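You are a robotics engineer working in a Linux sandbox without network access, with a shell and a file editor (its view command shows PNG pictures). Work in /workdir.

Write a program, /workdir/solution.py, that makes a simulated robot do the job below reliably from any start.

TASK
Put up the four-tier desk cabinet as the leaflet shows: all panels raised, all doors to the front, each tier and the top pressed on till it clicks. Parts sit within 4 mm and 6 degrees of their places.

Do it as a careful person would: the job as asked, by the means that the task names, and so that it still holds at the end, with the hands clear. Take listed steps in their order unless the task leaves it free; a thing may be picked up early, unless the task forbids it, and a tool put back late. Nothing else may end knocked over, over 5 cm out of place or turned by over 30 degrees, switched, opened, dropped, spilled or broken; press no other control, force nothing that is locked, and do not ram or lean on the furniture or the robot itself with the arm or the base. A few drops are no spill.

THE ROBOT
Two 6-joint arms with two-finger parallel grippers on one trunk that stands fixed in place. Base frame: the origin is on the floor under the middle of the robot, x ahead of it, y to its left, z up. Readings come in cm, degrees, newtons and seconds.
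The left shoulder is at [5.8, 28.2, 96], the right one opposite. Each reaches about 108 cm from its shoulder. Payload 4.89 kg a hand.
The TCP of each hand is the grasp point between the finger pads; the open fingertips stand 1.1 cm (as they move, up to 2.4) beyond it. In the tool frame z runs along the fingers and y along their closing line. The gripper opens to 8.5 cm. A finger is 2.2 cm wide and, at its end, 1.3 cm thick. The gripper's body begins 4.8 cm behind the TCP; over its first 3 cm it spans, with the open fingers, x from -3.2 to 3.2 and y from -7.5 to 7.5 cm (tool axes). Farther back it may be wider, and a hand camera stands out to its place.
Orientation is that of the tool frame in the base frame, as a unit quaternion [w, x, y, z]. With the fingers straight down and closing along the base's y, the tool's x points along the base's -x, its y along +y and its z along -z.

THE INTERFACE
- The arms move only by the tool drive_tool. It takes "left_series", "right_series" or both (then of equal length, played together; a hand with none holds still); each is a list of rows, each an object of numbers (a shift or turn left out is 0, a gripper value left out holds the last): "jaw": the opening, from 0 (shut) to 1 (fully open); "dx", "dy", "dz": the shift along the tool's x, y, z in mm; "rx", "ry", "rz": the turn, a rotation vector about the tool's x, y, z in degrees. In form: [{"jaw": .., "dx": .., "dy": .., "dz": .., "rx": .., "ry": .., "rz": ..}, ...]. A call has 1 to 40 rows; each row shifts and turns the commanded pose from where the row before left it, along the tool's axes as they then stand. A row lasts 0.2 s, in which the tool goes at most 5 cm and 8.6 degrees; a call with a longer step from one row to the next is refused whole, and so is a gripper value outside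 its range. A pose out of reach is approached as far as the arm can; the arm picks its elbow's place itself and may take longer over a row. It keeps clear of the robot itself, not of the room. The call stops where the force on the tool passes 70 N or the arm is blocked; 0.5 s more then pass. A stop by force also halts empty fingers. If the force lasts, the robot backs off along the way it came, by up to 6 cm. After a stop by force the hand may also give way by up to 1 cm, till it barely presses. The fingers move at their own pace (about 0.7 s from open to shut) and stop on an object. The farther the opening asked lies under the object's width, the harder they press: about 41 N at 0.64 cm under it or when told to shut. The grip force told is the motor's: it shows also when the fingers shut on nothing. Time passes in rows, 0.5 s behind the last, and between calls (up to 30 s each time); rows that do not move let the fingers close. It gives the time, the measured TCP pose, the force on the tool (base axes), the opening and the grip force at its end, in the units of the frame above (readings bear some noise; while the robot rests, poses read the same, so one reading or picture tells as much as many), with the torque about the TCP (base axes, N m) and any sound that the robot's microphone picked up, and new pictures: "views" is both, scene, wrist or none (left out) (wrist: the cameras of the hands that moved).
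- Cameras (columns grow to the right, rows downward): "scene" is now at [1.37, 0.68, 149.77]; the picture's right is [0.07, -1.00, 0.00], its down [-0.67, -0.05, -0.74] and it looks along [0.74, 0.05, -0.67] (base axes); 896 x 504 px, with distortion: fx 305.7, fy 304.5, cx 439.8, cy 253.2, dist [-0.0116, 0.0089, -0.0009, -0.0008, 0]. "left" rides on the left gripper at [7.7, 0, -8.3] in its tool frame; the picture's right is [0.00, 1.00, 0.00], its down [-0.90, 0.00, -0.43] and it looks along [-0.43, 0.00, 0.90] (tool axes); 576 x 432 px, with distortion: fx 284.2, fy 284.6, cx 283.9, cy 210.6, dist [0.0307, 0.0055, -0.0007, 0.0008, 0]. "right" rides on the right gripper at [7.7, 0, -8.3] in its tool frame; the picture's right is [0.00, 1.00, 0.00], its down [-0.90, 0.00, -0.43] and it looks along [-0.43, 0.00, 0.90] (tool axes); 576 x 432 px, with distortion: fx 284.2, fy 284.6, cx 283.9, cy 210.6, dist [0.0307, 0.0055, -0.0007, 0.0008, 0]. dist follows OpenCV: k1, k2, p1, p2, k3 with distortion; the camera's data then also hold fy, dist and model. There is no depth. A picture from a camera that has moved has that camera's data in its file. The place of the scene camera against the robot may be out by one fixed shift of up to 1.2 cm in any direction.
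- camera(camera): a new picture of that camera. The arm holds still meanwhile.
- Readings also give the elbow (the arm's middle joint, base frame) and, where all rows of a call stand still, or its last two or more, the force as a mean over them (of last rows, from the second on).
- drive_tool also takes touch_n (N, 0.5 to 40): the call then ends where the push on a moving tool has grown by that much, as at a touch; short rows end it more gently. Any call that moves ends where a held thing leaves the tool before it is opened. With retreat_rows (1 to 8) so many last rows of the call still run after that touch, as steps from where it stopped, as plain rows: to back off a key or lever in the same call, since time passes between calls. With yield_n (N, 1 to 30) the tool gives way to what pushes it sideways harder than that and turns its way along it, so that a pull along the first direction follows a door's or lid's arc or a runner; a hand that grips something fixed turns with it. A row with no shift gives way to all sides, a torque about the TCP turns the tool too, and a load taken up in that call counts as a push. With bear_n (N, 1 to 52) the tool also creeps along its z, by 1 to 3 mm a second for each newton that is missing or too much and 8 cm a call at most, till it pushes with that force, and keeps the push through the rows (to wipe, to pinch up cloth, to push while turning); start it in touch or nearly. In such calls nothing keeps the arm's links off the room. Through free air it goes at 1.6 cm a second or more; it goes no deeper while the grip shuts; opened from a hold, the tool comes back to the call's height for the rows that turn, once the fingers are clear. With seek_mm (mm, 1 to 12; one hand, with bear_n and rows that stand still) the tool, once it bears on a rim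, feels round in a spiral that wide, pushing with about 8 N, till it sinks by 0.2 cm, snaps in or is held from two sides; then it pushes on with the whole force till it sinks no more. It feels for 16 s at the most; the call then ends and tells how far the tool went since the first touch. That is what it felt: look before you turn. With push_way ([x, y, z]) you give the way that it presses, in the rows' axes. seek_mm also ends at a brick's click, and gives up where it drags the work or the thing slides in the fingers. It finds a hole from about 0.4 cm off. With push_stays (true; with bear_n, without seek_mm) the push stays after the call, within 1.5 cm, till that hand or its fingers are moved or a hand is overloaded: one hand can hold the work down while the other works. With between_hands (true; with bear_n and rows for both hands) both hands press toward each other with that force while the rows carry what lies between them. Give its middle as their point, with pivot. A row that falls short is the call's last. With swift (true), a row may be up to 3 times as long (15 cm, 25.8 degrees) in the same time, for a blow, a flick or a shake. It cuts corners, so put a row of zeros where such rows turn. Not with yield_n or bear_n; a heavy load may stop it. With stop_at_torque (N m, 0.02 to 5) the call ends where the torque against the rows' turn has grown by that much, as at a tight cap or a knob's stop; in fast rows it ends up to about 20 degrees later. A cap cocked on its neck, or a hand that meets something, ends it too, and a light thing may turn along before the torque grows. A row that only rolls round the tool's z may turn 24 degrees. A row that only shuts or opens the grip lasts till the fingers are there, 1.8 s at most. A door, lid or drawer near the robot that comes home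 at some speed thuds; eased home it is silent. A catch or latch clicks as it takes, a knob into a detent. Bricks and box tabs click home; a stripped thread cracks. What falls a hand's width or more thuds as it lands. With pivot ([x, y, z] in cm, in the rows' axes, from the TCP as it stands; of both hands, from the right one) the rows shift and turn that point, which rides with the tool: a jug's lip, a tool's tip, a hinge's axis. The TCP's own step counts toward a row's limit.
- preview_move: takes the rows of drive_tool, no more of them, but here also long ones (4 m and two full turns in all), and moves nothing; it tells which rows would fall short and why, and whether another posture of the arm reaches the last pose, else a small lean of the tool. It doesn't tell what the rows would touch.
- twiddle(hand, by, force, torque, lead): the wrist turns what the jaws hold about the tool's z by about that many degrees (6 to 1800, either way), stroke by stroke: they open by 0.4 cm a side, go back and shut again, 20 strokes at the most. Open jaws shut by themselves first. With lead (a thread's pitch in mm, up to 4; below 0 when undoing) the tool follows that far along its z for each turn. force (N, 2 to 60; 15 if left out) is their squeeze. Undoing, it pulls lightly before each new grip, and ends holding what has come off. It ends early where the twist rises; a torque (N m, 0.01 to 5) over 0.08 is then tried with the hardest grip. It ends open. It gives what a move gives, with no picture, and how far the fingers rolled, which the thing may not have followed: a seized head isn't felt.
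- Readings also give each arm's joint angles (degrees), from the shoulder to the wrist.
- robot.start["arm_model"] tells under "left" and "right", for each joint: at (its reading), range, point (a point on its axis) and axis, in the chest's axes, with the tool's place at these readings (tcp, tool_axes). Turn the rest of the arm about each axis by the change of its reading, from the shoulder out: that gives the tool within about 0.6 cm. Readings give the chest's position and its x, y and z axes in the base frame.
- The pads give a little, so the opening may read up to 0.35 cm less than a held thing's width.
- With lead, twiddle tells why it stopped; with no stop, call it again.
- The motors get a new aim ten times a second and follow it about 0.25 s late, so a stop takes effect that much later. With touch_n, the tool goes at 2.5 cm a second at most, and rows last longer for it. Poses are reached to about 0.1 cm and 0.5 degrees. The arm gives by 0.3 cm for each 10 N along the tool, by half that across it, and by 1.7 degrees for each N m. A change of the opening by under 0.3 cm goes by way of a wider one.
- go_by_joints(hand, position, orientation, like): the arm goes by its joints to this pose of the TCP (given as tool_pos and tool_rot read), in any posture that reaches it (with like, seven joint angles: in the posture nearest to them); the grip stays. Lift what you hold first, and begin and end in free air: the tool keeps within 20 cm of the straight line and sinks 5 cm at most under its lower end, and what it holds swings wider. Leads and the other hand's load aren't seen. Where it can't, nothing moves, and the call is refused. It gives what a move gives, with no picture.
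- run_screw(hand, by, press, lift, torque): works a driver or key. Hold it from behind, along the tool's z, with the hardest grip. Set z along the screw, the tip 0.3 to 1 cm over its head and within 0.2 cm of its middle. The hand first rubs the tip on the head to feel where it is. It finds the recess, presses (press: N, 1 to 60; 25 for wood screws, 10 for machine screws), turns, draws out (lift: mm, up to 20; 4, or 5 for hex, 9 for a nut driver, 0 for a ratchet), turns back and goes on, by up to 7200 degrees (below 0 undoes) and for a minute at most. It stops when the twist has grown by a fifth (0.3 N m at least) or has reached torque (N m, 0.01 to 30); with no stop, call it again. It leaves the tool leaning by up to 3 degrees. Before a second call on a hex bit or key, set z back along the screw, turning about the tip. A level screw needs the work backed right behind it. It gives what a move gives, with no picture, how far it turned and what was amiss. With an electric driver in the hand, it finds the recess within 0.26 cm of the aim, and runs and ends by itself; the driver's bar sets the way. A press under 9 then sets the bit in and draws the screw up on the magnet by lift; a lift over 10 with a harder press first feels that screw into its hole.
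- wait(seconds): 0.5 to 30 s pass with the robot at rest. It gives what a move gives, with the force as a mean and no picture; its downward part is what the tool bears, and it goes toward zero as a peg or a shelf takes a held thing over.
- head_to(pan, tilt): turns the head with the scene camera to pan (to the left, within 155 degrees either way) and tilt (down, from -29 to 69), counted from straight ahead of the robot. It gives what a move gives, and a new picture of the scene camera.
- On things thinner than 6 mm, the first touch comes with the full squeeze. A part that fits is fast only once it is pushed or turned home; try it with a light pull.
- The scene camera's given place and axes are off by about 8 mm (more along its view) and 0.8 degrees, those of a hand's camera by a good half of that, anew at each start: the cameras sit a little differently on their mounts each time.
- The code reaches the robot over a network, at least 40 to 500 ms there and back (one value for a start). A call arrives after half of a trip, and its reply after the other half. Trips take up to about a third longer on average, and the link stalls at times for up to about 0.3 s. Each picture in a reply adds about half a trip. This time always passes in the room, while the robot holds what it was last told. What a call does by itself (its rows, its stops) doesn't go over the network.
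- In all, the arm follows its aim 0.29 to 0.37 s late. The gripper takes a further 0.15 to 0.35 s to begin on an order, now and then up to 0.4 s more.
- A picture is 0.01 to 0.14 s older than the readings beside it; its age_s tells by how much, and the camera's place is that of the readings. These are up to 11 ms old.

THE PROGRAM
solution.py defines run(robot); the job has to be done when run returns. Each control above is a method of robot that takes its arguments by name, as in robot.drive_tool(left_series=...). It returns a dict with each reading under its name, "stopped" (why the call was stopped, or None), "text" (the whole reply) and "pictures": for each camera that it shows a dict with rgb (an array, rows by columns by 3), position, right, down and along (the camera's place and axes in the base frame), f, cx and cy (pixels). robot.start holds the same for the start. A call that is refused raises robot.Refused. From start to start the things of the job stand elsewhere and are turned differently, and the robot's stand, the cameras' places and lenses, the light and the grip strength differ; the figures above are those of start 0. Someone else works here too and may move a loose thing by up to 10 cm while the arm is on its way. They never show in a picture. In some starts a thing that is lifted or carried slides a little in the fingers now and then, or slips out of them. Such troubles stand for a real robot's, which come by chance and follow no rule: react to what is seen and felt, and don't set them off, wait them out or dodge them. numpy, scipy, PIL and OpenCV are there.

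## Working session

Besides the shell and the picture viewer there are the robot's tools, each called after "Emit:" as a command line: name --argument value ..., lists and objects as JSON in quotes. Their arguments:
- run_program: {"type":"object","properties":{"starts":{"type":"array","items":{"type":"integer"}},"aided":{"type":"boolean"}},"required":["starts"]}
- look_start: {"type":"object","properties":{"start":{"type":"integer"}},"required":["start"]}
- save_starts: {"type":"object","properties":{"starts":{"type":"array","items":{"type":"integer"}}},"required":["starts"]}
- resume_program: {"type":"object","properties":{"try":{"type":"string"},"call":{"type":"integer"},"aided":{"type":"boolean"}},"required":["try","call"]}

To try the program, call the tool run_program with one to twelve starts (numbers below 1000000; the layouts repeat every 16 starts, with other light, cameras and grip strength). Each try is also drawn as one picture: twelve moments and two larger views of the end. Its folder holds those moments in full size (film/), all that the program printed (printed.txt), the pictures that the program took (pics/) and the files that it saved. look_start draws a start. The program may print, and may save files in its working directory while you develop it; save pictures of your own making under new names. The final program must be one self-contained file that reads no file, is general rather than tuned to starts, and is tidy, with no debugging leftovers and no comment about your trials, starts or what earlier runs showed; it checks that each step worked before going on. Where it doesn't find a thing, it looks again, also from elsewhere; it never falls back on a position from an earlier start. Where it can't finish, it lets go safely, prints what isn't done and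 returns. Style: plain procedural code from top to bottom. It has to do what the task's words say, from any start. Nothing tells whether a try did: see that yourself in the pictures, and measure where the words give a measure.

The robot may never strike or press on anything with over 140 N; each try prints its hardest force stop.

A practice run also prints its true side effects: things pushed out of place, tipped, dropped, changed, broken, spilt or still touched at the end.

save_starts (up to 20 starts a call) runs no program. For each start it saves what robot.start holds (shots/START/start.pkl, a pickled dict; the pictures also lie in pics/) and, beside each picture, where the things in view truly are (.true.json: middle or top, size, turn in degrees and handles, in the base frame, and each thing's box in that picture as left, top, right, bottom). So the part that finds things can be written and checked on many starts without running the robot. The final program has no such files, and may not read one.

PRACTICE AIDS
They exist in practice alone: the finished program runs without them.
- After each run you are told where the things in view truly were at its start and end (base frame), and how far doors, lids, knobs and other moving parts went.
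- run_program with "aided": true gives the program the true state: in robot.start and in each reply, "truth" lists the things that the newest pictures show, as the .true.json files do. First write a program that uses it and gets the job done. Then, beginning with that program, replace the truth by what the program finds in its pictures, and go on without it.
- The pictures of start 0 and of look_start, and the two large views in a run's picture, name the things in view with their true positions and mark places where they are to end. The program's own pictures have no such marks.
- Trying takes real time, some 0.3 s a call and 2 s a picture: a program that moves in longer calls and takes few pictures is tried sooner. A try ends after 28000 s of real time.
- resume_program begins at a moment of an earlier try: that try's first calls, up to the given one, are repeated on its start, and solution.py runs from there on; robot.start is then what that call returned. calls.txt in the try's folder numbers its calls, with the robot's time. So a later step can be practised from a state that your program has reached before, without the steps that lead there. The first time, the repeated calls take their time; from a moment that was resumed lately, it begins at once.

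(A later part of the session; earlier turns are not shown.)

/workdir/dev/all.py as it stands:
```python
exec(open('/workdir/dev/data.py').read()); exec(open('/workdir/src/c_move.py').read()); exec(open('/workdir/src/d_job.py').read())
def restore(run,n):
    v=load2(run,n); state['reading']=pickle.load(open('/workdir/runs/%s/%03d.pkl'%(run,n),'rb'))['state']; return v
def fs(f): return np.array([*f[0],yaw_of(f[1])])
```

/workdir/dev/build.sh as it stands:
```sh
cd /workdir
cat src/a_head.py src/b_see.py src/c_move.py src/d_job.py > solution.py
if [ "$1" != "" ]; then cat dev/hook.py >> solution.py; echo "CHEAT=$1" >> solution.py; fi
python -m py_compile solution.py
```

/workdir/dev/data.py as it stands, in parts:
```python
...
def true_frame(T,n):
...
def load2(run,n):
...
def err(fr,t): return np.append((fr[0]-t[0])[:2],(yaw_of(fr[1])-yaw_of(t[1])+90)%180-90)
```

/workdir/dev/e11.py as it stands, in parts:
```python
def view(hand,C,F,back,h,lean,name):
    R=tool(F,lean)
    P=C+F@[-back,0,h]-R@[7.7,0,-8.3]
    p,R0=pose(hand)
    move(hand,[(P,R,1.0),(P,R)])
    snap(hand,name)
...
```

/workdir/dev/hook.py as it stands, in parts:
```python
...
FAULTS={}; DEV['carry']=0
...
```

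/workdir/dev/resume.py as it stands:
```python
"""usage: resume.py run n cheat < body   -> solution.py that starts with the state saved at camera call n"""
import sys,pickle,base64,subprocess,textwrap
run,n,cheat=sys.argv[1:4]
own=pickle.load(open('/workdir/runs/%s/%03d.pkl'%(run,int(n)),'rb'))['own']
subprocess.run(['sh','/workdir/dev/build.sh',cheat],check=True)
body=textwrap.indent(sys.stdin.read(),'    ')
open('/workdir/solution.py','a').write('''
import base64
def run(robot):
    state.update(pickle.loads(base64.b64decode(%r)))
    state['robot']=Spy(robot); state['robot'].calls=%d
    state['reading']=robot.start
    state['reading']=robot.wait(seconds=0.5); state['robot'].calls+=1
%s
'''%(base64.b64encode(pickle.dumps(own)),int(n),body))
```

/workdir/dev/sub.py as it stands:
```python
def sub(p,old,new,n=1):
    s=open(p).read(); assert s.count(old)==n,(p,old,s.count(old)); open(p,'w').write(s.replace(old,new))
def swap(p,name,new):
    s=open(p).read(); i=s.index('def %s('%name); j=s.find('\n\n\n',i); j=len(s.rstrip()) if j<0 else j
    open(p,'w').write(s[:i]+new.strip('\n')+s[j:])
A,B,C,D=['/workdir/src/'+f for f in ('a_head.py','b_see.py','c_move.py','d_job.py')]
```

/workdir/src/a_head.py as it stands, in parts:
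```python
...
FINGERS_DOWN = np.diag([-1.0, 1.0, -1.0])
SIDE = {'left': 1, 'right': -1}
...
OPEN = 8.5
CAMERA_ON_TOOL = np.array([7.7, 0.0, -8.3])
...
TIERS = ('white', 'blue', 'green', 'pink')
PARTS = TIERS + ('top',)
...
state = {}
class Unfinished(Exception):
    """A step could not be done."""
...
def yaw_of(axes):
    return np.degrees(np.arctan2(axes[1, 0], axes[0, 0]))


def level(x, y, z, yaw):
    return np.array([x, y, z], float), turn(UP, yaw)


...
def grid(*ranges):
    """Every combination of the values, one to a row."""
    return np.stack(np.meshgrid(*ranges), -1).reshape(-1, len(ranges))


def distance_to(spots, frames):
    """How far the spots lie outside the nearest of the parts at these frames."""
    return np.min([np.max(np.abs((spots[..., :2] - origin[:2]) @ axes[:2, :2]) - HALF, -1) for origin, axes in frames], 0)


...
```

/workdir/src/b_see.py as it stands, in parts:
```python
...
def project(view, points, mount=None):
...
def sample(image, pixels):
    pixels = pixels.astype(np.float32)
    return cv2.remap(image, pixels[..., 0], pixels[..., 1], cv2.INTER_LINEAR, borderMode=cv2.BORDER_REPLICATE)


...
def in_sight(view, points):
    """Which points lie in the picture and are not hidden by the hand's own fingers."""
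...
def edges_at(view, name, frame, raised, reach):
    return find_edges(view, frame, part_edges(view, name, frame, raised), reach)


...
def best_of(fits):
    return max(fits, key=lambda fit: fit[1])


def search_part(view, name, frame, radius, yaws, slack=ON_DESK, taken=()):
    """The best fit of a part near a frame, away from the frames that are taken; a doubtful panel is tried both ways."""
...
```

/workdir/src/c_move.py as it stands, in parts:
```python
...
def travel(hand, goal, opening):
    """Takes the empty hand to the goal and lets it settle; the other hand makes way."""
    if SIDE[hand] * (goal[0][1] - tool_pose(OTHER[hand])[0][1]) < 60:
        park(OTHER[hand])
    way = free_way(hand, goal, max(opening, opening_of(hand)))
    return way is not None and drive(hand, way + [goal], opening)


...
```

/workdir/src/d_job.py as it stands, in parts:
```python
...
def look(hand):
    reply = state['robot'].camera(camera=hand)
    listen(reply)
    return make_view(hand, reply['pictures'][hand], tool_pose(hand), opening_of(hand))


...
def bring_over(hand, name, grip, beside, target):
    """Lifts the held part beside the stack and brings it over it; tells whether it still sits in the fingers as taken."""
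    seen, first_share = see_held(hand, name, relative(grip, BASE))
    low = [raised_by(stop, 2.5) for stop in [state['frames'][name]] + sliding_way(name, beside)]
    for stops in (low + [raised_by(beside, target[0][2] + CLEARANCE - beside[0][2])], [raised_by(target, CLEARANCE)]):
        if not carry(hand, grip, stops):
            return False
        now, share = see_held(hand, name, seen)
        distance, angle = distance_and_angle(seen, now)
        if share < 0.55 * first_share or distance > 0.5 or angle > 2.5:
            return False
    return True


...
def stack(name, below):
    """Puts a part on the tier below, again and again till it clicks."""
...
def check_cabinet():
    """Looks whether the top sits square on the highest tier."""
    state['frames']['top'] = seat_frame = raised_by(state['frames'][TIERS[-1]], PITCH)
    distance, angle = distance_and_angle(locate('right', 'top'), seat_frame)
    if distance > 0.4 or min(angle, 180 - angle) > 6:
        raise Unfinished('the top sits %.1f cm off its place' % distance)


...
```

View /workdir/pics/m1.png

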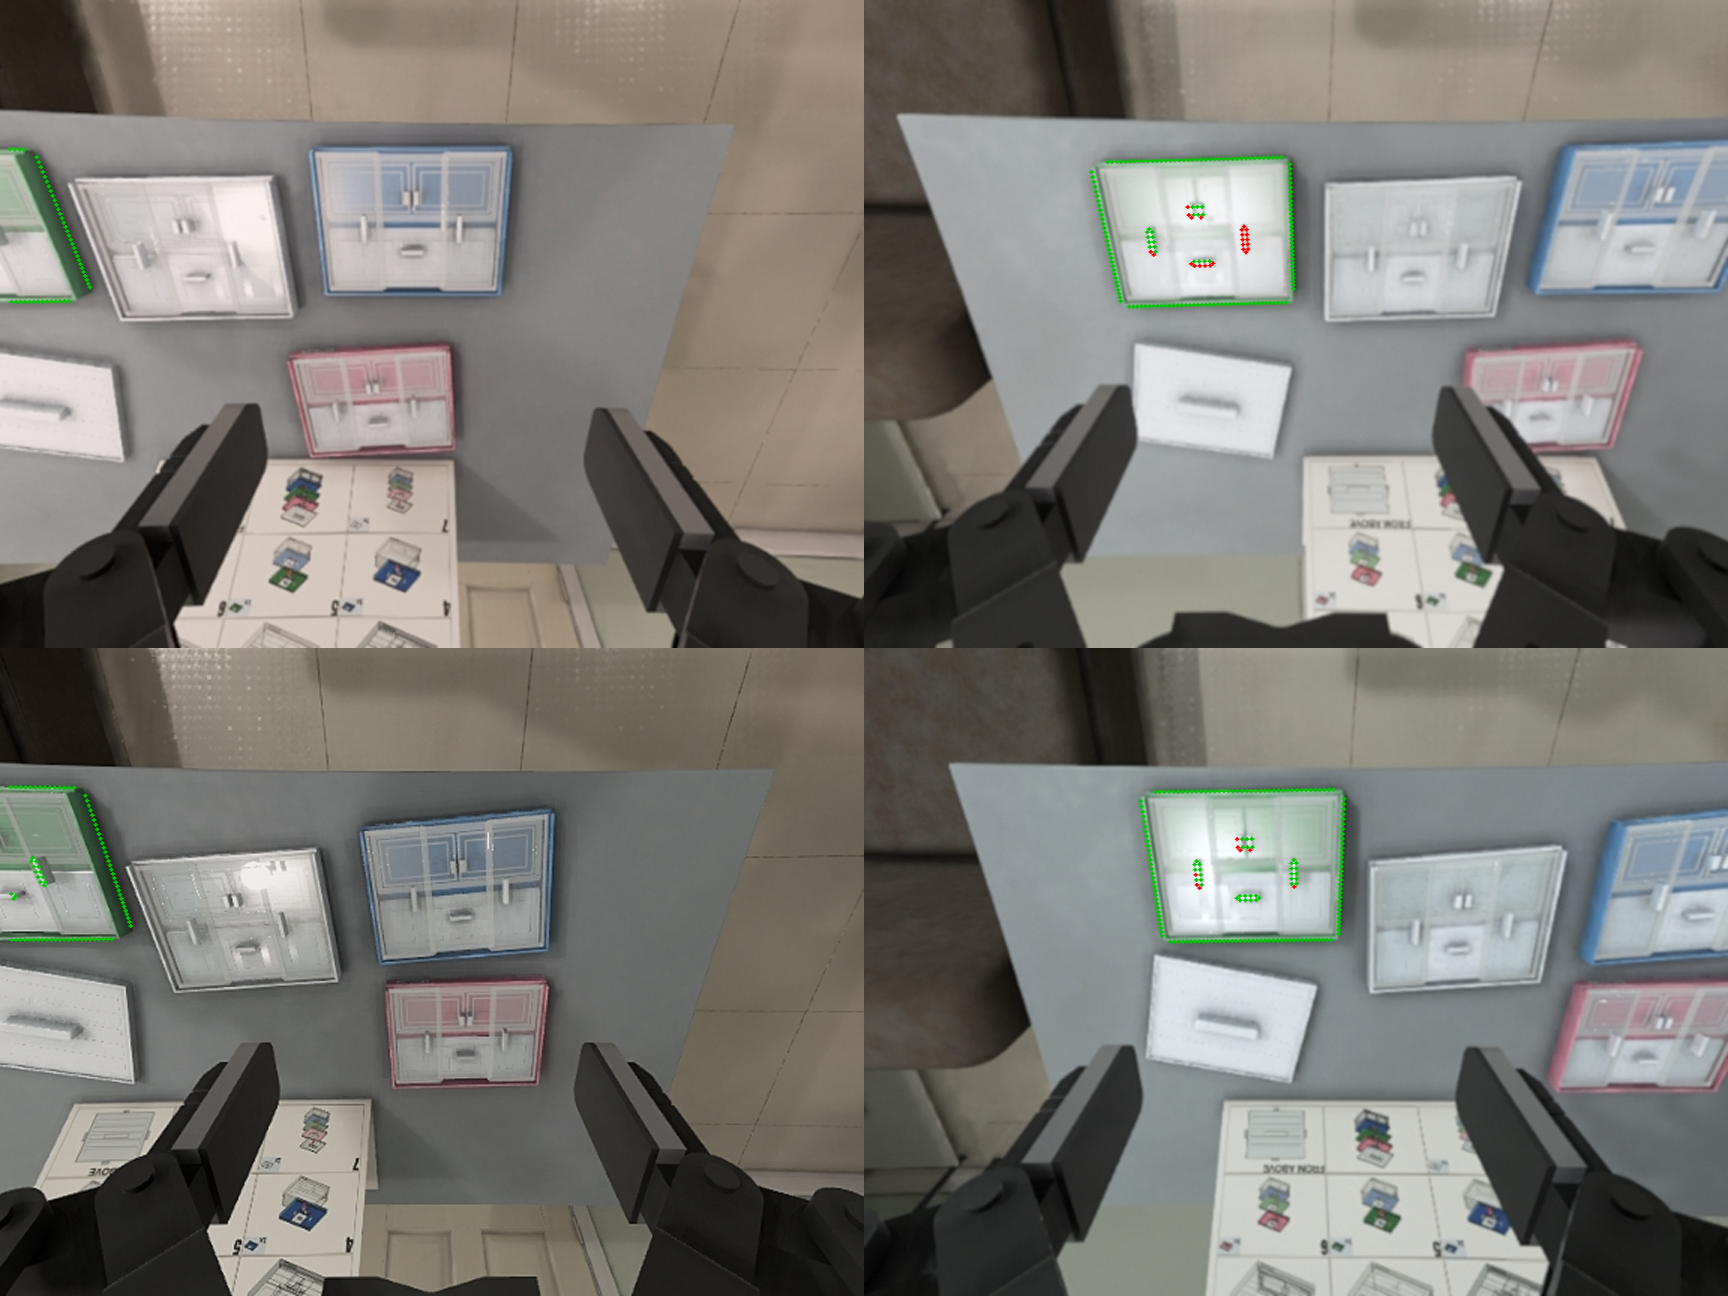

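```bash
cd /workdir && cat > dev/t27.py <<'E'
exec(open('/workdir/dev/all.py').read())
def colour(view,name,frame):
    inner=frame[0]+grid(np.linspace(-7.4,7.4,16),np.linspace(-9.6,9.6,20),[1.5])@frame[1].T
    ok=in_sight(view,inner)
    if ok.mean()<.4: return np.nan
    px=project(view,inner[ok])[:,None]
    return np.mean(sample(view['layers'][name],px)/sample(view['glow'],px))
R={}
for run in sorted(glob.glob('/workdir/runs/01[678]*')):
    ks=sorted(glob.glob(run+'/[0-9]*.pkl'))[:2]
    views=[load2(run.split('/')[-1],int(k[-7:-4])) for k in ks]; T={**views[0]['truth'],**views[1]['truth']}
    for v in views:
        for part in PARTS:
            R.setdefault(part,[]).append([colour(v,n,true_frame(T,part)) for n in TIERS[1:]])
for p,a in R.items():
    a=np.array(a); a=a[~np.isnan(a[:,0])]; print(p,len(a),'min',a.min(0),'max',a.max(0), 'argmax',np.bincount(a.argmax(1),minlength=3), 'lead',np.min(np.sort(a,1)[:,-1]-np.sort(a,1)[:,-2]).round(3))
E
python dev/t27.py
```

```text
white 32 min [-0.13 -0.03 -0.09] max [0.1  0.06 0.1 ] argmax [13 15  4] lead 0.002
blue 31 min [-0.02 -0.02 -0.13] max [0.19 0.05 0.03] argmax [25  5  1] lead 0.0
green 27 min [-0.11  0.04 -0.14] max [0.06 0.14 0.  ] argmax [ 0 27  0] lead 0.02
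pink 32 min [-0.21 -0.1   0.01] max [ 0.02 -0.03  0.22] argmax [ 1  0 31] lead 0.012
top 31 min [-0.13 -0.03 -0.09] max [0.1  0.05 0.11] argmax [ 9  9 13] lead 0.001
```

```bash
cd /workdir && python - <<'E'
s=open('dev/t27.py').read()
i,j=s.index('def colour'),s.index('R={}')
s=s[:i]+'''def colour(view,name,frame):
    spots=frame[0]+grid(np.arange(-11,11.1,.5),np.arange(-13,13.1,.5),[1.5])@frame[1].T
    spots=spots[in_sight(view,spots)]
    inside=distance_to(spots,[frame])<0
    if inside.sum()<500: return np.nan
    px=project(view,spots)[:,None]
    tint=(sample(view['layers'][name],px)/(sample(view['layers']['white'],px)+10))[:,0]
    return np.percentile(tint[inside],85)-np.median(tint[~inside])
'''+s[j:]
open('dev/t27.py','w').write(s)
E
python dev/t27.py
```

```text
white 32 min [-0.02  0.    0.01] max [0.02 0.01 0.06] argmax [ 2  0 30] lead 0.001
blue 31 min [0.1  0.   0.01] max [0.36 0.01 0.04] argmax [31  0  0] lead 0.067
green 27 min [-0.03  0.04 -0.  ] max [0.05 0.25 0.07] argmax [ 0 26  1] lead 0.003
pink 32 min [-0.02 -0.01  0.13] max [0.05 0.04 0.29] argmax [ 0  0 32] lead 0.085
top 31 min [-0.04 -0.02 -0.  ] max [ 0.05 -0.    0.05] argmax [ 2  0 29] lead 0.011
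```

```bash
cd /workdir && cat > dev/t28.py <<'E'
exec(open('/workdir/dev/all.py').read())
for run in '016_start0 018_start15 018_start6 017_start3 016_start2'.split():
    ks=sorted(glob.glob('/workdir/runs/'+run+'/[0-9]*.pkl'))[:2]
    views=[load2(run,int(k[-7:-4])) for k in ks]; T={**views[0]['truth'],**views[1]['truth']}
    for name,tk in (('green',['blue']),('top',TIERS)):
        f,sh=search_part(views[0],name,level(85,20,74,0),32,np.arange(-48,49,4),slack=(2,2,1,0,0,10),taken=[true_frame(T,n) for n in tk])
        print(run,name,'%.2f'%sh,fs(f),[(n,err(f,true_frame(T,n))) for n in PARTS if np.abs(err(f,true_frame(T,n))[:2]).max()<12],len(edges_at(views[0],name,f,state['raised'][name],2)['number']))
E
python dev/t28.py
```

```text
016_start0 green 0.69 [97.13 26.67 72.02  7.33] [('pink', array([ 1.93, -0.43, -0.67]))] 186
016_start0 top 0.23 [87.35 20.25 72.03  0.42] [('pink', array([-7.85, -6.85, -7.58]))] 138
018_start15 green 0.73 [94.28 25.33 71.33  1.66] [('pink', array([ 1.68, -0.07, -0.34]))] 186
018_start15 top 0.63 [86.1  19.24 71.67  1.11] [('pink', array([-6.5 , -6.16, -0.89]))] 138
018_start6 green 0.68 [92.8  24.9  72.25 -2.2 ] [('pink', array([ 1.4,  0.8, -0.2]))] 186
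018_start6 top 0.58 [85.06 19.8  71.2  -4.12] [('pink', array([-6.34, -4.3 , -2.12]))] 138
017_start3 green 0.66 [98.01 23.62 72.    3.38] [('pink', array([2.01, 0.42, 0.38]))] 186
017_start3 top 0.29 [85.22 21.59 73.39 -2.13] [('blue', array([ 7.59,  4.22, -2.43])), ('pink', array([-10.78,  -1.61,  -5.13]))] 138
016_start2 green 0.64 [102.25  23.41  71.98  -8.4 ] [('pink', array([ 1.75, -0.19, -1.4 ]))] 186
016_start2 top 0.17 [82.48 19.9  77.54  4.35] [('blue', array([ 5.48, -8.6 , 12.85]))] 138
```

```bash
cd /workdir && python - <<'E'
exec(open('/workdir/dev/sub.py').read())
swap(D,'survey','''
def parts_in(views):
    """Frames of the folded parts in these views. The clearest colour claims its place first, the white parts last."""
    frames = {}
    for kind in 3 * [TIERS[1:]] + [('white',), ('top',)]:
        yaws = np.arange(-88, 90, 4) if kind == ('top',) else np.arange(-48, 49, 4)
        fits = []
        for view, name in product(views, [name for name in kind if name not in frames]):
            middle = level(view['position'][0] + 25, view['position'][1], state['desk'], 0)
            fits.append((*search_part(view, name, middle, 32, yaws, (2, 2, 1, 0, 0, 10), frames.values()), name))
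        frame, share, name = best_of(fits)
        if share < 0.66:
            break
        frames[name] = level(*frame[0][:2], state['desk'], yaw_of(frame[1]))
    return frames


def survey():
    """Finds all parts from above; returns each hand's view."""
    for x, y, height in ((60, 20, 48), (68, 12, 46), (56, 30, 52), (72, 26, 42)):
        views = {}
        for hand, s in SIDE.items():
            camera = np.array([x, s * y, state['desk'] + height])
            travel(hand, (camera - FINGERS_DOWN @ CAMERA_ON_TOOL, FINGERS_DOWN), OPEN)
            views[hand] = look(hand)
        frames = parts_in(views.values())
        if len(frames) == len(PARTS):
            state['frames'] = frames
            return views
    raise Unfinished('the parts were not all found')
''')
E
cat > dev/t24.py <<'E'
"""survey on saved pictures"""
exec(open('/workdir/dev/all.py').read())
import time
for run in sorted(sum((glob.glob('/workdir/runs/'+a) for a in sys.argv[1:]),[])):
    ks=sorted(glob.glob(run+'/[0-9]*.pkl'))[:2]
    views=[load2(run.split('/')[-1],int(k[-7:-4])) for k in ks]
    T={**views[0]['truth'],**views[1]['truth']}; t0=time.time()
    fr=parts_in(views)
    print(run.split('/')[-1].ljust(12),*['%s %.1f'%(n,np.abs(err(f,true_frame(T,n))[:2]).max()) for n,f in fr.items()],round(time.time()-t0),flush=True)
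E
(OMP_NUM_THREADS=1 python dev/t24.py '016*' '017*' > /tmp/a.txt 2>&1 & OMP_NUM_THREADS=1 python dev/t24.py '018*' > /tmp/b.txt 2>&1; wait); cat /tmp/a.txt /tmp/b.txt; for r in runs/01[678]*; do echo $r; awk '/stack top|put_top|plan_top/{f=1} /HELD.*top|SEE.*top.*104/' $r/log.txt | cut -c1-75; done | head -90
```

```text
016_start0   blue 0.5 pink 0.7 green 0.1 white 0.2 top 0.2 41
016_start12  blue 0.7 pink 0.2 green 0.6 white 0.1 top 0.8 34
016_start2   blue 0.4 green 0.7 pink 0.5 white 0.8 top 0.7 40
016_start4   blue 0.0 pink 0.2 green 0.2 white 0.3 top 0.4 34
016_start7   blue 0.4 pink 0.4 green 0.7 white 0.4 top 0.8 35
016_start9   blue 0.4 green 0.5 pink 0.4 white 0.7 top 0.7 46
017_start3   blue 0.3 pink 0.2 green 0.4 white 0.6 top 0.5 29
017_start7   blue 0.4 pink 0.4 green 0.7 white 0.4 top 0.8 31
018_start10  blue 0.2 pink 0.3 green 0.8 white 0.8 top 0.8 42
018_start11  blue 0.6 pink 0.6 green 0.5 white 0.5 top 0.4 37
018_start13  blue 0.7 pink 0.4 green 0.5 white 0.7 top 0.6 39
018_start14  blue 0.5 green 0.6 pink 0.6 white 0.7 top 0.7 34
018_start15  blue 0.2 green 0.4 pink 0.3 white 0.4 top 0.5 36
018_start5   blue 0.3 pink 0.4 green 0.4 white 0.1 top 0.5 44
018_start6   blue 0.6 pink 0.6 green 0.5 white 0.4 top 0.4 30
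018_start8   blue 0.4 green 0.6 pink 0.4 white 0.7 top 0.6 30
runs/016_start0
752 HELD #362 top 0.71 [-0.04  0.06 -0.06] [-0.33  0.04 -0.01] expected [ 8
757 HELD #364 top 0.70 [-0.01 -0.04 -0.02] [ 0.04 -0.03  0.04] expected [ 7
761 HELD #366 top 0.68 [-0.01 -0.04 -0.03] [-0.02 -0.02  0.04] expected [ 7
runs/016_start12
742 HELD #387 top 0.65 [-0.04  0.01  0.14] [-0.03  0.23 -0.07] expected [ 9
748 HELD #389 top 0.66 [ 0.05  0.07 -0.01] [-0.05 -0.02 -0.06] expected [ 7
751 HELD #391 top 0.58 [ 0.06  0.09 -0.03] [ 0.08 -0.05 -0.01] expected [ 7
runs/016_start2
804 HELD #388 top 0.78 [-0.02 -0.08 -0.  ] [-0.35  0.03 -0.07] expected [ 9
812 HELD #390 top 0.61 [0.02 0.21 0.03] [0.13 0.08 0.02] expected [ 78.99 -
816 HELD #392 top 0.63 [ 0.02 -0.    0.02] [ 0.09  0.13 -0.02] expected [ 7
runs/016_start4
874 HELD #366 top 0.90 [ 0.03 -0.03 -0.13] [ 0.07 -0.09 -0.18] expected [ 9
881 HELD #368 top 0.91 [-0.03  0.02  0.06] [-0.    0.02  0.1 ] expected [ 7
885 HELD #370 top 0.92 [-0.03  0.   -0.  ] [ 0.1  -0.01  0.16] expected [ 7
runs/016_start7
870 HELD #370 top 0.65 [-0.   -0.02  0.02] [ 0.17 -0.52 -0.08] expected [ 9
899 HELD #381 top 0.63 [-0.03 -0.14 -0.01] [ 0.11 -0.31 -0.31] expected [ 7
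926 HELD #392 top 0.67 [0.   0.03 0.08] [ 0.1  -0.15 -0.02] expected [ 74.9
952 HELD #403 top 0.69 [ 0.01  0.11 -0.04] [-0.09 -0.32 -0.08] expected [ 7
957 HELD #405 top 0.69 [-0.05  0.03 -0.02] [-0.13  0.16 -0.04] expected [ 7
962 HELD #407 top 0.59 [-0.06  0.06  0.04] [0.02 0.1  0.13] expected [ 75.1
runs/016_start9
874 HELD #390 top 0.94 [ 0.04 -0.1  -0.06] [ 0.46 -0.03 -0.12] expected [ 9
880 HELD #392 top 0.98 [-0.02 -0.01 -0.01] [-0.04  0.23 -0.03] expected [ 7
884 HELD #394 top 0.88 [ 0.02 -0.02  0.02] [-0.06  0.06 -0.01] expected [ 7
runs/017_start3
723 HELD #353 top 1.00 [ 0.01 -0.   -0.01] [0.1  0.07 0.14] expected [ 97.5
727 HELD #355 top 1.00 [ 0.02  0.04 -0.  ] [ 0.13 -0.04 -0.  ] expected [ 7
730 HELD #357 top 0.97 [0.01 0.02 0.03] [ 0.18 -0.07 -0.04] expected [ 79.4
744 SEE #364 top [ 78.8   -4.52 104.39   0.56] 0.58  err [-0.3  -0.02 -0.01
runs/017_start7
878 HELD #373 top 0.65 [-0.02  0.16 -0.02] [ 0.1  -0.09  0.01] expected [ 9
885 HELD #375 top 0.66 [0.02 0.12 0.05] [-0.01 -0.21 -0.05] expected [ 75.5
889 HELD #377 top 0.61 [ 0.03  0.02 -0.02] [ 0.18 -0.1  -0.1 ] expected [ 7
905 SEE #384 top [ 75.29 -10.43 104.39  -1.39] 0.97  err [-0.01 -0.03 -0.01
runs/018_start10
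842 HELD #399 top 0.71 [ 0.01  0.06 -0.04] [ 0.12  0.09 -0.33] expected [ 9
846 HELD #401 top 0.70 [-0.    0.01  0.02] [0.1  0.03 0.09] expected [ 76.6
849 HELD #403 top 0.60 [ 0.    0.03 -0.03] [ 0.05 -0.02  0.11] expected [ 7
860 SEE #409 top [ 76.36  -0.41 104.38  -0.71] 0.91  err [-0.04  0.09 -0.02
runs/018_start11
729 HELD #355 top 0.69 [-0.    0.09 -0.03] [-0.18 -0.16  0.04] expected [ 9
733 HELD #357 top 0.68 [-0.    0.1   0.04] [-0.03  0.07 -0.04] expected [ 7
736 HELD #359 top 0.61 [-0.01 -0.   -0.01] [0.01 0.03 0.01] expected [ 76.3
750 SEE #366 top [ 76.29  -6.   104.4    1.21] 0.91  err [-0.01 -0.   -0.  
runs/018_start13
833 HELD #399 top 0.76 [-0.06  0.17 -0.03] [-0.22  0.02 -0.17] expected [ 9
838 HELD #401 top 0.73 [0.04 0.03 0.02] [-0.04 -0.06  0.09] expected [ 75.3
841 HELD #403 top 0.70 [0.03 0.05 0.05] [0.06 0.05 0.09] expected [ 75.08  
855 SEE #410 top [ 75.26   0.07 104.38   0.27] 0.95  err [-0.04 -0.03 -0.02
runs/018_start14
748 HELD #355 top 0.63 [ 0.24 -0.02 -0.01] [-0.16  0.49  0.1 ] expected [ 9
753 HELD #357 top 0.55 [0.04 0.   0.04] [-0.01  0.07 -0.04] expected [ 78.1
756 HELD #359 top 0.47 [-0.13  0.01  0.01] [ 0.13  2.47 -0.07] expected [ 7
768 SEE #366 top [ 77.84   6.73 104.39   0.48] 0.88  err [-0.06  0.03 -0.01
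runs/018_start15
768 HELD #355 top 0.73 [-0.03  0.21 -0.07] [-0.04  0.02 -0.19] expected [ 9
773 HELD #357 top 0.71 [0.04 0.09 0.02] [-0.06  0.08  0.13] expected [ 74.4
776 HELD #359 top 0.62 [ 0.04  0.08 -0.02] [-0.04  0.07  0.14] expected [ 7
788 SEE #365 top [ 74.26  -1.36 104.4    0.62] 0.85  err [-0.04 -0.06 -0.  
runs/018_start5
789 HELD #355 top 0.61 [ 0.23 -0.02  0.01] [0.33 0.38 0.04] expected [ 99.7
794 HELD #357 top 0.39 [-0.02  0.02 -0.04] [-0.31  2.5  -0.07] expected [ 7
823 HELD #369 top 0.98 [ 0.    0.03 -0.03] [ 0.09 -0.07 -0.03] expected [ 7
827 HELD #371 top 0.98 [-0.01  0.    0.07] [-0.01 -0.11  0.04] expected [ 7
830 HELD #373 top 0.99 [-0.03  0.01 -0.02] [-0.04 -0.15  0.06] expected [ 7
842 SEE #379 top [ 78.02   0.36 104.38  -0.58] 0.88  err [ 0.02 -0.04 -0.02
runs/018_start6
862 HELD #357 top 0.94 [ 0.03 -0.07 -0.04] [ 0.02 -0.16 -0.11] expected [ 9
867 HELD #359 top 0.93 [ 0.    0.02 -0.  ] [0.14 0.09 0.03] expected [ 73.6
870 HELD #361 top 0.94 [-0.02 -0.   -0.03] [ 0.15  0.16 -0.03] expected [ 7
883 SEE #367 top [ 73.77   1.29 104.4   -0.36] 0.85  err [ 0.07  0.09 -0.  
runs/018_start8
```

```bash
cd /workdir && python - <<'E'
exec(open('/workdir/dev/sub.py').read())
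sub(D,"distance > 0.5 or angle > 2.5","distance > 0.3 or angle > 1.6")
E
grep -n "SEE\|put_on" runs/018_start11/log.txt | awk '/UUUU|top|put_on/' | cut -c1-70 | tail -22
python dev/resume.py 018_start11 332 False <<'E'
FAULTS.update({1:1.0, 3:1.0, 5:1.0})
try:
    stack('pink','green')
    FAULTS.clear(); FAULTS[DEV['carry']+2]=1.0
    stack('top','pink'); check_cabinet(); print('up')
except Unfinished as e: print(e)
E
```

```text
112:201 SEE #95 white [ 70.74 -22.13  74.     0.34] 0.72 UUUU err [-0.
114:203 SEE #97 white [ 70.77 -22.11  74.     0.3 ] 0.70 UUUU err [ 0.
125:220 SEE #105 white [76.33 -5.91 74.    0.11] 0.79 UUUU err [-0.   
205:349 SEE #168 blue [71.15 28.77 74.    0.05] 0.86 UUUU err [ 0.05 -
207:351 SEE #170 white [76.35 -5.99 74.    0.13] 0.82 UUUU err [ 0.01 
209:354 SEE #172 blue [71.18 28.77 74.    0.06] 0.84 UUUU err [ 0.08 -
215:361 put_on left blue [ -3.52   9.45   6.32 180.  ] [76.35 -5.99 81
302:500 SEE #243 green [ 70.95 -45.91  74.     1.33] 0.79 UUUU err [ 0
304:504 SEE #245 blue [76.34 -6.02 81.6   0.29] 0.76 UUUU err [ 0.04 -
306:507 SEE #247 green [ 70.96 -45.92  74.     1.34] 0.80 UUUU err [ 0
312:514 put_on right green [ -3.52  -9.45   6.32 180.  ] [76.34 -6.02 
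410:671 SEE #326 pink [71.32 28.96 74.    0.02] 0.83 UUUU err [ 0.12 -
412:675 SEE #328 green [76.4  -6.08 89.2   0.58] 0.76 UUUU err [ 0.1  
414:679 SEE #330 pink [71.31 28.97 74.   -0.06] 0.83 UUUU err [ 0.11 -
420:686 put_on left pink [ -3.52   9.45   6.32 180.  ] [76.4  -6.08 96
442:715 SEE #349 pink [76.34 -6.   96.8   0.84] 0.71 UUUU err [ 0.04 -
444:720 SEE #351 top [ 91.37 -29.73  74.     1.61] 0.98  err [-0.03 -0
450:729 put_on right top [ 0.    0.    3.55 90.  ] [ 76.34  -6.   104.
467:750 SEE #366 top [ 76.29  -6.   104.4    1.21] 0.91  err [-0.01 -0Traceback (most recent call last):
  File "/workdir/dev/resume.py", line 4, in <module>
    own=pickle.load(open('/workdir/runs/%s/%03d.pkl'%(run,int(n)),'rb'))['own']
                    ~~~~^^^^^^^^^^^^^^^^^^^^^^^^^^^^^^^^^^^^^^^^^^^^^^^
FileNotFoundError: [Errno 2] No such file or directory: '/workdir/runs/018_start11/332.pkl'
```

```bash
cd /workdir && python dev/resume.py 018_start11 330 False <<'E'
FAULTS.update({1:1.0, 2:0.6, 4:1.0})
try:
    stack('pink','green')
    FAULTS.clear(); FAULTS[DEV['carry']+2]=1.0
    stack('top','pink'); check_cabinet(); print('up')
except Unfinished as e: print(e)
E
```

```text
(no output)
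```

Emit:
resume_program --try "018_start11" --call 330 --aided true

```text
start 11: the program ran to its end; ended at 832 s after 86 calls; force stops 1, the hardest at 78 N; side effects: none; picture: runs/020_start11/film.png
truly, at the start (base frame, cm): white desk tier middle [78.5, -5.9, 75.2], turned -95.0 degrees; blue desk tier middle [72.2, 18.5, 75.2], turned -82.0 degrees; green desk tier middle [73.0, -29.8, 75.2], turned -85.0 degrees; pink desk tier middle [92.0, 19.3, 75.2], turned -91.0 degrees; desk cabinet top middle [91.4, -29.7, 75.3], turned -89.0 degrees; blue desk tier left door middle [68.0, 22.0, 75.3], turned to -0.0 degrees (shut 0.0, open 95.0); blue desk tier door frame middle [68.2, 17.9, 75.2], turned to -0.0 degrees (shut 0.0, open 90.0); blue desk tier left side panel middle [71.4, 24.7, 75.8], turned to -0.0 degrees (shut 0.0, open 90.0); blue desk tier right door middle [69.1, 14.0, 75.3], turned to -0.0 degrees (shut 0.0, open 95.0); blue desk tier right side panel middle [73.1, 12.3, 75.8], turned to -0.0 degrees (shut 0.0, open 90.0); blue desk tier back panel middle [76.0, 19.0, 75.2], turned to -0.0 degrees (shut 0.0, open 90.0); green desk tier left door middle [69.0, -26.1, 75.3], turned to -0.0 degrees (shut 0.0, open 95.0); green desk tier door frame middle [68.9, -30.1, 75.2], turned to -0.0 degrees (shut 0.0, open 90.0); green desk tier left side panel middle [72.5, -23.5, 75.8], turned to -0.0 degrees (shut 0.0, open 90.0); green desk tier right door middle [69.7, -34.1, 75.3], turned to -0.0 degrees (shut 0.0, open 95.0); green desk tier right side panel middle [73.5, -36.0, 75.8], turned to -0.0 degrees (shut 0.0, open 90.0)
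truly, at the end (base frame, cm): white desk tier middle [92.6, 9.5, 75.2], turned -69.0 degrees; blue desk tier middle [92.6, 9.4, 82.9], turned -69.0 degrees; green desk tier middle [92.6, 9.4, 90.5], turned -68.0 degrees; pink desk tier middle [87.9, 26.5, 81.8], turned 179.0 degrees; desk cabinet top middle [91.4, -29.7, 75.3], turned -89.0 degrees; green desk tier left door middle [84.3, 10.4, 94.0], turned to 0.0 degrees (shut 0.0, open 95.0); green desk tier left side panel middle [89.1, 18.2, 94.2], turned to 90.0 degrees (shut 0.0, open 90.0); green desk tier door frame middle [85.9, 6.7, 93.6], turned to 90.0 degrees (shut 0.0, open 90.0); pink desk tier back panel middle [88.0, 30.4, 88.8], turned to 89.9 degrees (shut 0.0, open 90.0); blue desk tier left door middle [84.4, 10.5, 86.4], turned to 0.0 degrees (shut 0.0, open 95.0); pink desk tier right side panel middle [78.5, 30.4, 81.6], turned to 90.0 degrees (shut 0.0, open 90.0); blue desk tier left side panel middle [89.1, 18.2, 86.6], turned to 90.0 degrees (shut 0.0, open 90.0); blue desk tier door frame middle [85.9, 6.8, 86.0], turned to 90.0 degrees (shut 0.0, open 90.0); blue desk tier right door middle [87.3, 3.0, 86.4], turned to 0.0 degrees (shut 0.0, open 95.0); green desk tier back panel middle [99.3, 12.1, 93.9], turned to 90.0 degrees (shut 0.0, open 90.0); white desk tier left door middle [84.4, 10.6, 78.7], turned to 0.0 degrees (shut 0.0, open 95.0)
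truly, parts that move: blue desk tier left door turns from 0 (shut) to 95 (open) degrees: -0 at the start, -0 to -0 on the way, 0 at the end; blue desk tier door frame turns from 0 (shut) to 90 (open) degrees: -0 at the start, -0 to 90 on the way, 90 at the end; blue desk tier left side panel turns from 0 (shut) to 90 (open) degrees: -0 at the start, -0 to 90 on the way, 90 at the end; blue desk tier right door turns from 0 (shut) to 95 (open) degrees: -0 at the start, -0 to -0 on the way, 0 at the end; blue desk tier right side panel turns from 0 (shut) to 90 (open) degrees: -0 at the start, -0 to 90 on the way, 90 at the end; blue desk tier back panel turns from 0 (shut) to 90 (open) degrees: -0 at the start, -0 to 90 on the way, 90 at the end; green desk tier left door turns from 0 (shut) to 95 (open) degrees: -0 at the start, -0 to -0 on the way, 0 at the end; green desk tier door frame turns from 0 (shut) to 90 (open) degrees: -0 at the start, -0 to 90 on the way, 90 at the end
the pink part was not found
```

```bash
cd /workdir && r=$(ls -d runs/* | tail -1); echo $r; grep -v "   #" $r/log.txt | cut -c1-150 | head -80; grep "heard" $r/log.txt | cut -c1-20,70-140
```

```text
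runs/020_start11
678 stack pink green
678 unfold left pink
679 SEE #333 pink [71.17 29.15 74.   -0.02] 0.86 UUUU err [ 0.07 -0.11  0.   -0.02] [90, 90, 90, 90, 0, 0]
684 SEE #335 green [76.45 -6.09 89.2   1.07] 0.72 UUUU err [ 0.08 -0.12 -0.    0.16] [90, 90, 90, 90, 0, 0]
689 SEE #337 pink [71.19 29.14 74.   -0.03] 0.83 UUUU err [ 0.09 -0.13  0.   -0.03] [90, 90, 90, 90, 0, 0]
689 take left [ 67.67  38.59  80.32 179.97] 0.44 2.44 7
697  -> take True
697 put_on left pink [ -3.52   9.45   6.32 180.  ] [76.45 -6.09 96.8   1.07]
697 bring_over left pink [ -3.58   9.45   6.36 180.  ] [76.2  22.72 74.    0.  ] [76.45 -6.09 96.8   1.07]
697 HELD #342 pink 0.68 [ 0.08 -0.06  0.1 ] [-0.05 -0.08  0.3 ] expected [71.18 29.22 73.94 -0.07] true [71.1, 29.2, 75.2] -90.0 0
701 DROP at [ 76.45  22.83 100.74   0.11]
705  -> bring_over False
705 set_down left pink [ -3.58   9.45   6.36 180.  ] [76.2  22.72 74.    0.  ] [76.45 -6.09 96.8   1.07]
708 unfold left pink
710 SEE #350 pink [ 77.22  26.59  74.   -21.29] 0.82 UUUU err [ 0.05 -0.14  0.    0.21] [90, 90, 90, 90, 0, 0]
713 SEE #352 pink [ 77.27  26.61  74.   -21.37] 0.90 UUUU err [ 0.11 -0.12  0.    0.13] [90, 90, 90, 90, 0, 0]
713 slide left pink [70.7  28.72 74.    0.  ]
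713 take left [ 77.44  36.69  80.32 158.63] 0.47 2.4 7
720  -> take True
727 SEE #360 pink [70.65 28.63 74.    0.36] 0.85 UUUU err [ 0.09 -0.14  0.    0.06] [90, 90, 90, 90, 0, 0]
731 SEE #362 green [76.45 -6.08 89.2   1.04] 0.76 UUUU err [ 0.08 -0.12 -0.    0.13] [90, 90, 90, 90, 0, 0]
736 SEE #364 pink [70.64 28.64 74.    0.31] 0.85 UUUU err [ 0.07 -0.13  0.    0.  ] [90, 90, 90, 90, 0, 0]
736 take left [  67.07   38.07   80.32 -179.69] 0.44 2.44 7
744  -> take True
744 put_on left pink [ -3.52   9.45   6.32 180.  ] [76.45 -6.08 96.8   1.04]
744 bring_over left pink [ -3.57   9.45   6.2  180.  ] [76.7  22.72 74.    0.  ] [76.45 -6.08 96.8   1.04]
744 HELD #368 pink 0.67 [ 0.16  0.   -0.01] [0.26 0.04 0.36] expected [70.64 28.55 74.03  0.33] true [70.6, 28.6, 75.2] -90.0 0
747 DROP at [76.63 22.84 86.14 -0.07]
751  -> bring_over False
751 set_down left pink [ -3.57   9.45   6.2  180.  ] [76.7  22.72 74.    0.  ] [76.45 -6.08 96.8   1.04]
753 unfold left pink
756 SEE #376 pink [74.9  30.84 74.   -7.51] 0.91 UUUU err [ 0.03 -0.16  0.    0.15] [90, 90, 90, 90, 0, 0]
759 SEE #378 pink [74.97 30.9  74.   -7.41] 0.85 UUUU err [ 0.1  -0.1   0.    0.25] [90, 90, 90, 90, 0, 0]
763 SEE #380 green [76.47 -6.07 89.2   0.96] 0.73 UUUU err [ 0.1  -0.1  -0.    0.05] [90, 90, 90, 90, 0, 0]
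769 SEE #382 pink [74.95 30.88 74.   -7.44] 0.89 UUUU err [ 0.08 -0.12  0.    0.22] [90, 90, 90, 90, 0, 0]
769 take left [ 72.68  40.7   80.32 172.56] 0.44 2.44 7
777  -> take True
777 put_on left pink [ -3.52   9.45   6.32 180.  ] [76.47 -6.07 96.8   0.96]
777 bring_over left pink [ -3.49   9.45   6.34 180.  ] [76.7  22.72 74.    0.  ] [76.47 -6.07 96.8   0.96]
777 HELD #387 pink 0.70 [ 0.11 -0.02  0.01] [ 0.14 -0.04  0.33] expected [74.92 30.92 73.99 -7.62] true [74.9, 31.0, 75.2] -98.0 0
780 HELD #389 pink 0.73 [-0.01 -0.01  0.01] [ 0.17 -0.05 -0.08] expected [ 76.64  22.65 100.71   0.2 ] true [76.5, 22.7, 101.9] -90.0 0
783 DROP at [ 76.62  -6.04 100.78   1.15]
787 HELD #394 pink 0.18 [-0.02 -0.09  0.21] [-0.08  0.12  0.26] expected [ 76.75  -6.   100.73   1.42] true [76.3, -5.9, 98.1] -88.0 0
787  -> bring_over False
787 set_down left pink [ -3.49   9.45   6.34 180.  ] [76.7  22.72 74.    0.  ] [76.47 -6.07 96.8   0.96]
794 unfold left pink
802 SEE #404 pink [ 83.44  15.42  74.   -15.06] 0.14 ?U?U err [ -4.46 -11.08  -6.6   75.94] [-1, 90, 90, -1, -1, 0]
806 SEE #406 pink [101.35  26.82  74.    21.58] 0.28 UUUU err [ 13.45   0.32  -6.6  112.58] [-1, 90, 90, -1, -1, -1]
811 SEE #408 pink [ 92.57  11.5   74.   -13.56] 0.22 UU?U err [  4.67 -15.    -6.6   77.44] [-1, 90, 90, -1, -1, 0]
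817 SEE #410 pink [85.66 27.47 74.   21.08] 0.32 UU?U err [ -2.24   0.97  -6.6  112.08] [-1, 90, 90, -1, -1, -1]
823 SEE #412 pink [85.53 25.54 74.   56.88] 0.16 UU?U err [ -2.37  -0.96  -6.6  147.88] [-1, 90, 90, -1, -1, 0]
827 SEE #414 pink [ 83.9   23.77  74.   -43.98] 0.19 ???U err [-4.   -2.73 -6.6  47.02] [-1, 90, 90, -1, -1, 0]
832 SEE #416 pink [86.07 26.12 74.   21.61] 0.38 UU?? err [ -1.83  -0.38  -6.6  112.61] [-1, 90, 90, -1, -1, -1]
701    #344 l 1  [ 7eard: thud
787    #395 l 17  [7rd: pop, thud stopped in row 17 (left hand): the held thing left the to
```

```bash
cd /workdir && awk '$1>=780 && $1<=798' runs/020_start11/log.txt | cut -c1-330
```

```text
780 HELD #389 pink 0.73 [-0.01 -0.01  0.01] [ 0.17 -0.05 -0.08] expected [ 76.64  22.65 100.71   0.2 ] true [76.5, 22.7, 101.9] -90.0 0
780    #390 l 10  [ 72.93   3.34 107.11] F [0.4, 0.2, -2.3] op 0.4
783 DROP at [ 76.62  -6.04 100.78   1.15]
783    #391 l 1  [ 72.93   3.36 107.11] F [0.2, -0.5, -0.4] op 0.79
785    #392 l 3  [ 72.93   3.36 107.1 ] F [-0.6, -0.2, -0.9] op 0.79
786    #393 l 1  [ 72.92   3.35 107.1 ] F [0.2, -0.6, -0.8] op 0.34
787 HELD #394 pink 0.18 [-0.02 -0.09  0.21] [-0.08  0.12  0.26] expected [ 76.75  -6.   100.73   1.42] true [76.3, -5.9, 98.1] -88.0 0
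787  -> bring_over False
787 set_down left pink [ -3.49   9.45   6.34 180.  ] [76.7  22.72 74.    0.  ] [76.47 -6.07 96.8   0.96]
787    #395 l 17  [73.22 32.14 89.81] F [0.0, -0.4, -0.2] op 0.01 heard: pop, thud stopped in row 17 (left hand): the held thing left the tool; the commanded pose is now the measured one
791    #396 l 1  [73.2  32.19 89.69] F [-0.3, -0.6, -0.3] op 2.0
793    #397 l 2  [73.24 32.26 96.69] F [-0.2, -0.4, -0.1] op 2.0
794 unfold left pink
794    #398 l 4  [74.6  22.52 92.53] F [-0.4, 5.5, 31.7] op 7.44
796    #399 l 2  [72.83 22.44 91.65] F [-6.2, 9.1, 57.0] op 7.24
797    #400 l 2  [72.34 22.42 92.6 ] F [-1.3, 3.3, 19.4] op 7.56 stops so far: 1, the hardest at 78 N stopped in row 2 (left hand): the force on the tool passed its limit at 78 N (the readings are from after the stop); the commanded
798    #401 l 2  [69.8  22.45 90.81] F [-15.4, 7.9, 49.7] op 7.23 stops so far: 1, the hardest at 78 N
```

```bash
cd /workdir && awk '/HELD.*blue/ && !n++ {f=1} f && c++<16' runs/016_start7/log.txt | cut -c1-260; echo; awk '/HELD.*top/ && !n++ {f=1} f && c++<5' runs/016_start7/log.txt | cut -c1-330; grep -h "left the" runs/016_start7/log.txt | cut -c1-200; grep -B3 -A1 "HELD #254" runs/017_start7/log.txt | cut -c1-200
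```

```text
415 HELD #175 blue 0.76 [-0.19  0.13  0.12] [ 0.19  0.06 -0.01] expected [70.37 24.39 73.9   0.55] true [70.1, 24.5, 75.2] -89.0 0
415    #176 l 10  [69.74 29.37 92.1 ] F [-0.4, 0.4, -1.8] op 0.44
419 HELD #177 blue 0.26 [ 0.22 -0.21 -0.69] [-0.86 -0.1  -0.37] expected [73.05 20.09 84.63  0.04] true [72.4, 20.8, 82.3] -88.0 6
419 set_down left blue [ -3.52   9.45   7.52 180.  ] [ 75.14 -10.61  81.58   0.05] [73.03 19.75 73.98  0.  ]
419    #178 l 8  [69.29 29.03 85.06] F [1.1, -0.3, -1.6] op 0.44
422    #179 l 16 {'touch_n': 4} [69.46 29.07 84.06] F [0.1, 0.5, 0.0] op 0.39 stopped in row 6 (left hand): the force on the tool changed by as much as was asked; the commanded pose now lies on the row's line
425    #180 l 1  [69.46 29.07 84.06] F [-0.1, -0.1, -0.5] op 2.4
426    #181 l 2  [69.44 29.06 91.12] F [0.3, -0.8, -0.5] op 2.4
428  -> put_on False
428 unfold left blue
428    #182 l 4  [70.57 19.53 90.65] F [-0.4, -0.2, -0.9] op 8.5
430 SEE #183 blue [72.33 19.79 73.98  1.94] 0.89 UUUU err [ 0.03  0.09 -0.02  0.12] [90, 90, 90, 90, 0, 0]
430    #184 l 8  [ 72.78 -10.48  90.49] F [0.3, 0.2, -0.4] op 8.5
433 SEE #185 white [ 75.15 -10.61  73.98  -0.02] 0.83 UUUU err [ 0.05  0.05 -0.02 -0.02] [90, 90, 90, 90, 0, 0]
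433    #186 l 8  [69.95 20.03 90.99] F [0.5, 0.5, 0.1] op 8.5
437 SEE #187 blue [72.35 19.79 73.98  1.96] 0.86 UUUU err [ 0.05  0.09 -0.02  0.13] [90, 90, 90, 90, 0, 0]

870 HELD #370 top 0.65 [-0.   -0.02  0.02] [ 0.17 -0.52 -0.08] expected [ 92.51 -32.52  73.93  87.02] true [92.4, -32.5, 75.4] -3.0 0
870    #371 r 34  [ 75.18 -38.93 110.95] F [-0.3, -0.3, -0.7] op 0.01 heard: thud
878 note_fall right top [ 0.    0.    3.55 90.  ] [ 75.11 -10.61 104.38   0.04]
878    #372 r 1  [ 75.17 -38.89 110.98] F [0.6, 0.3, 0.2] op 2.02
880    #373 r 2  [ 75.02 -39.02 117.92] F [-0.6, -0.3, 0.3] op 2.02
899    #382 r 17  [ 74.78 -38.74 110.56] F [-0.1, -0.9, -0.1] op 0.0 heard: thud stopped in row 17 (right hand): the held thing left the tool; the commanded pose is now the measured one
592    #251 r 9  [ 66.05 -48.82  99.71] F [-0.2, 0.6, -2.6] op 0.39
596 HELD #252 green 0.66 [ 0.    0.   -0.02] [-0.01 -0.02  0.01] expected [ 69.8  -39.49  93.24  -0.65] true [69.7, -39.5, 94.4] -90.0 0
596    #253 r 9  [ 71.72 -19.67  99.71] F [0.7, 0.4, -2.1] op 0.39
599 HELD #254 green 0.74 [-0.17  0.   -0.3 ] [-0.16  2.5   0.09] expected [ 75.47 -10.34  93.24  -0.65] true [75.2, -10.3, 94.1] -90.0 3
599  -> bring_over False
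```

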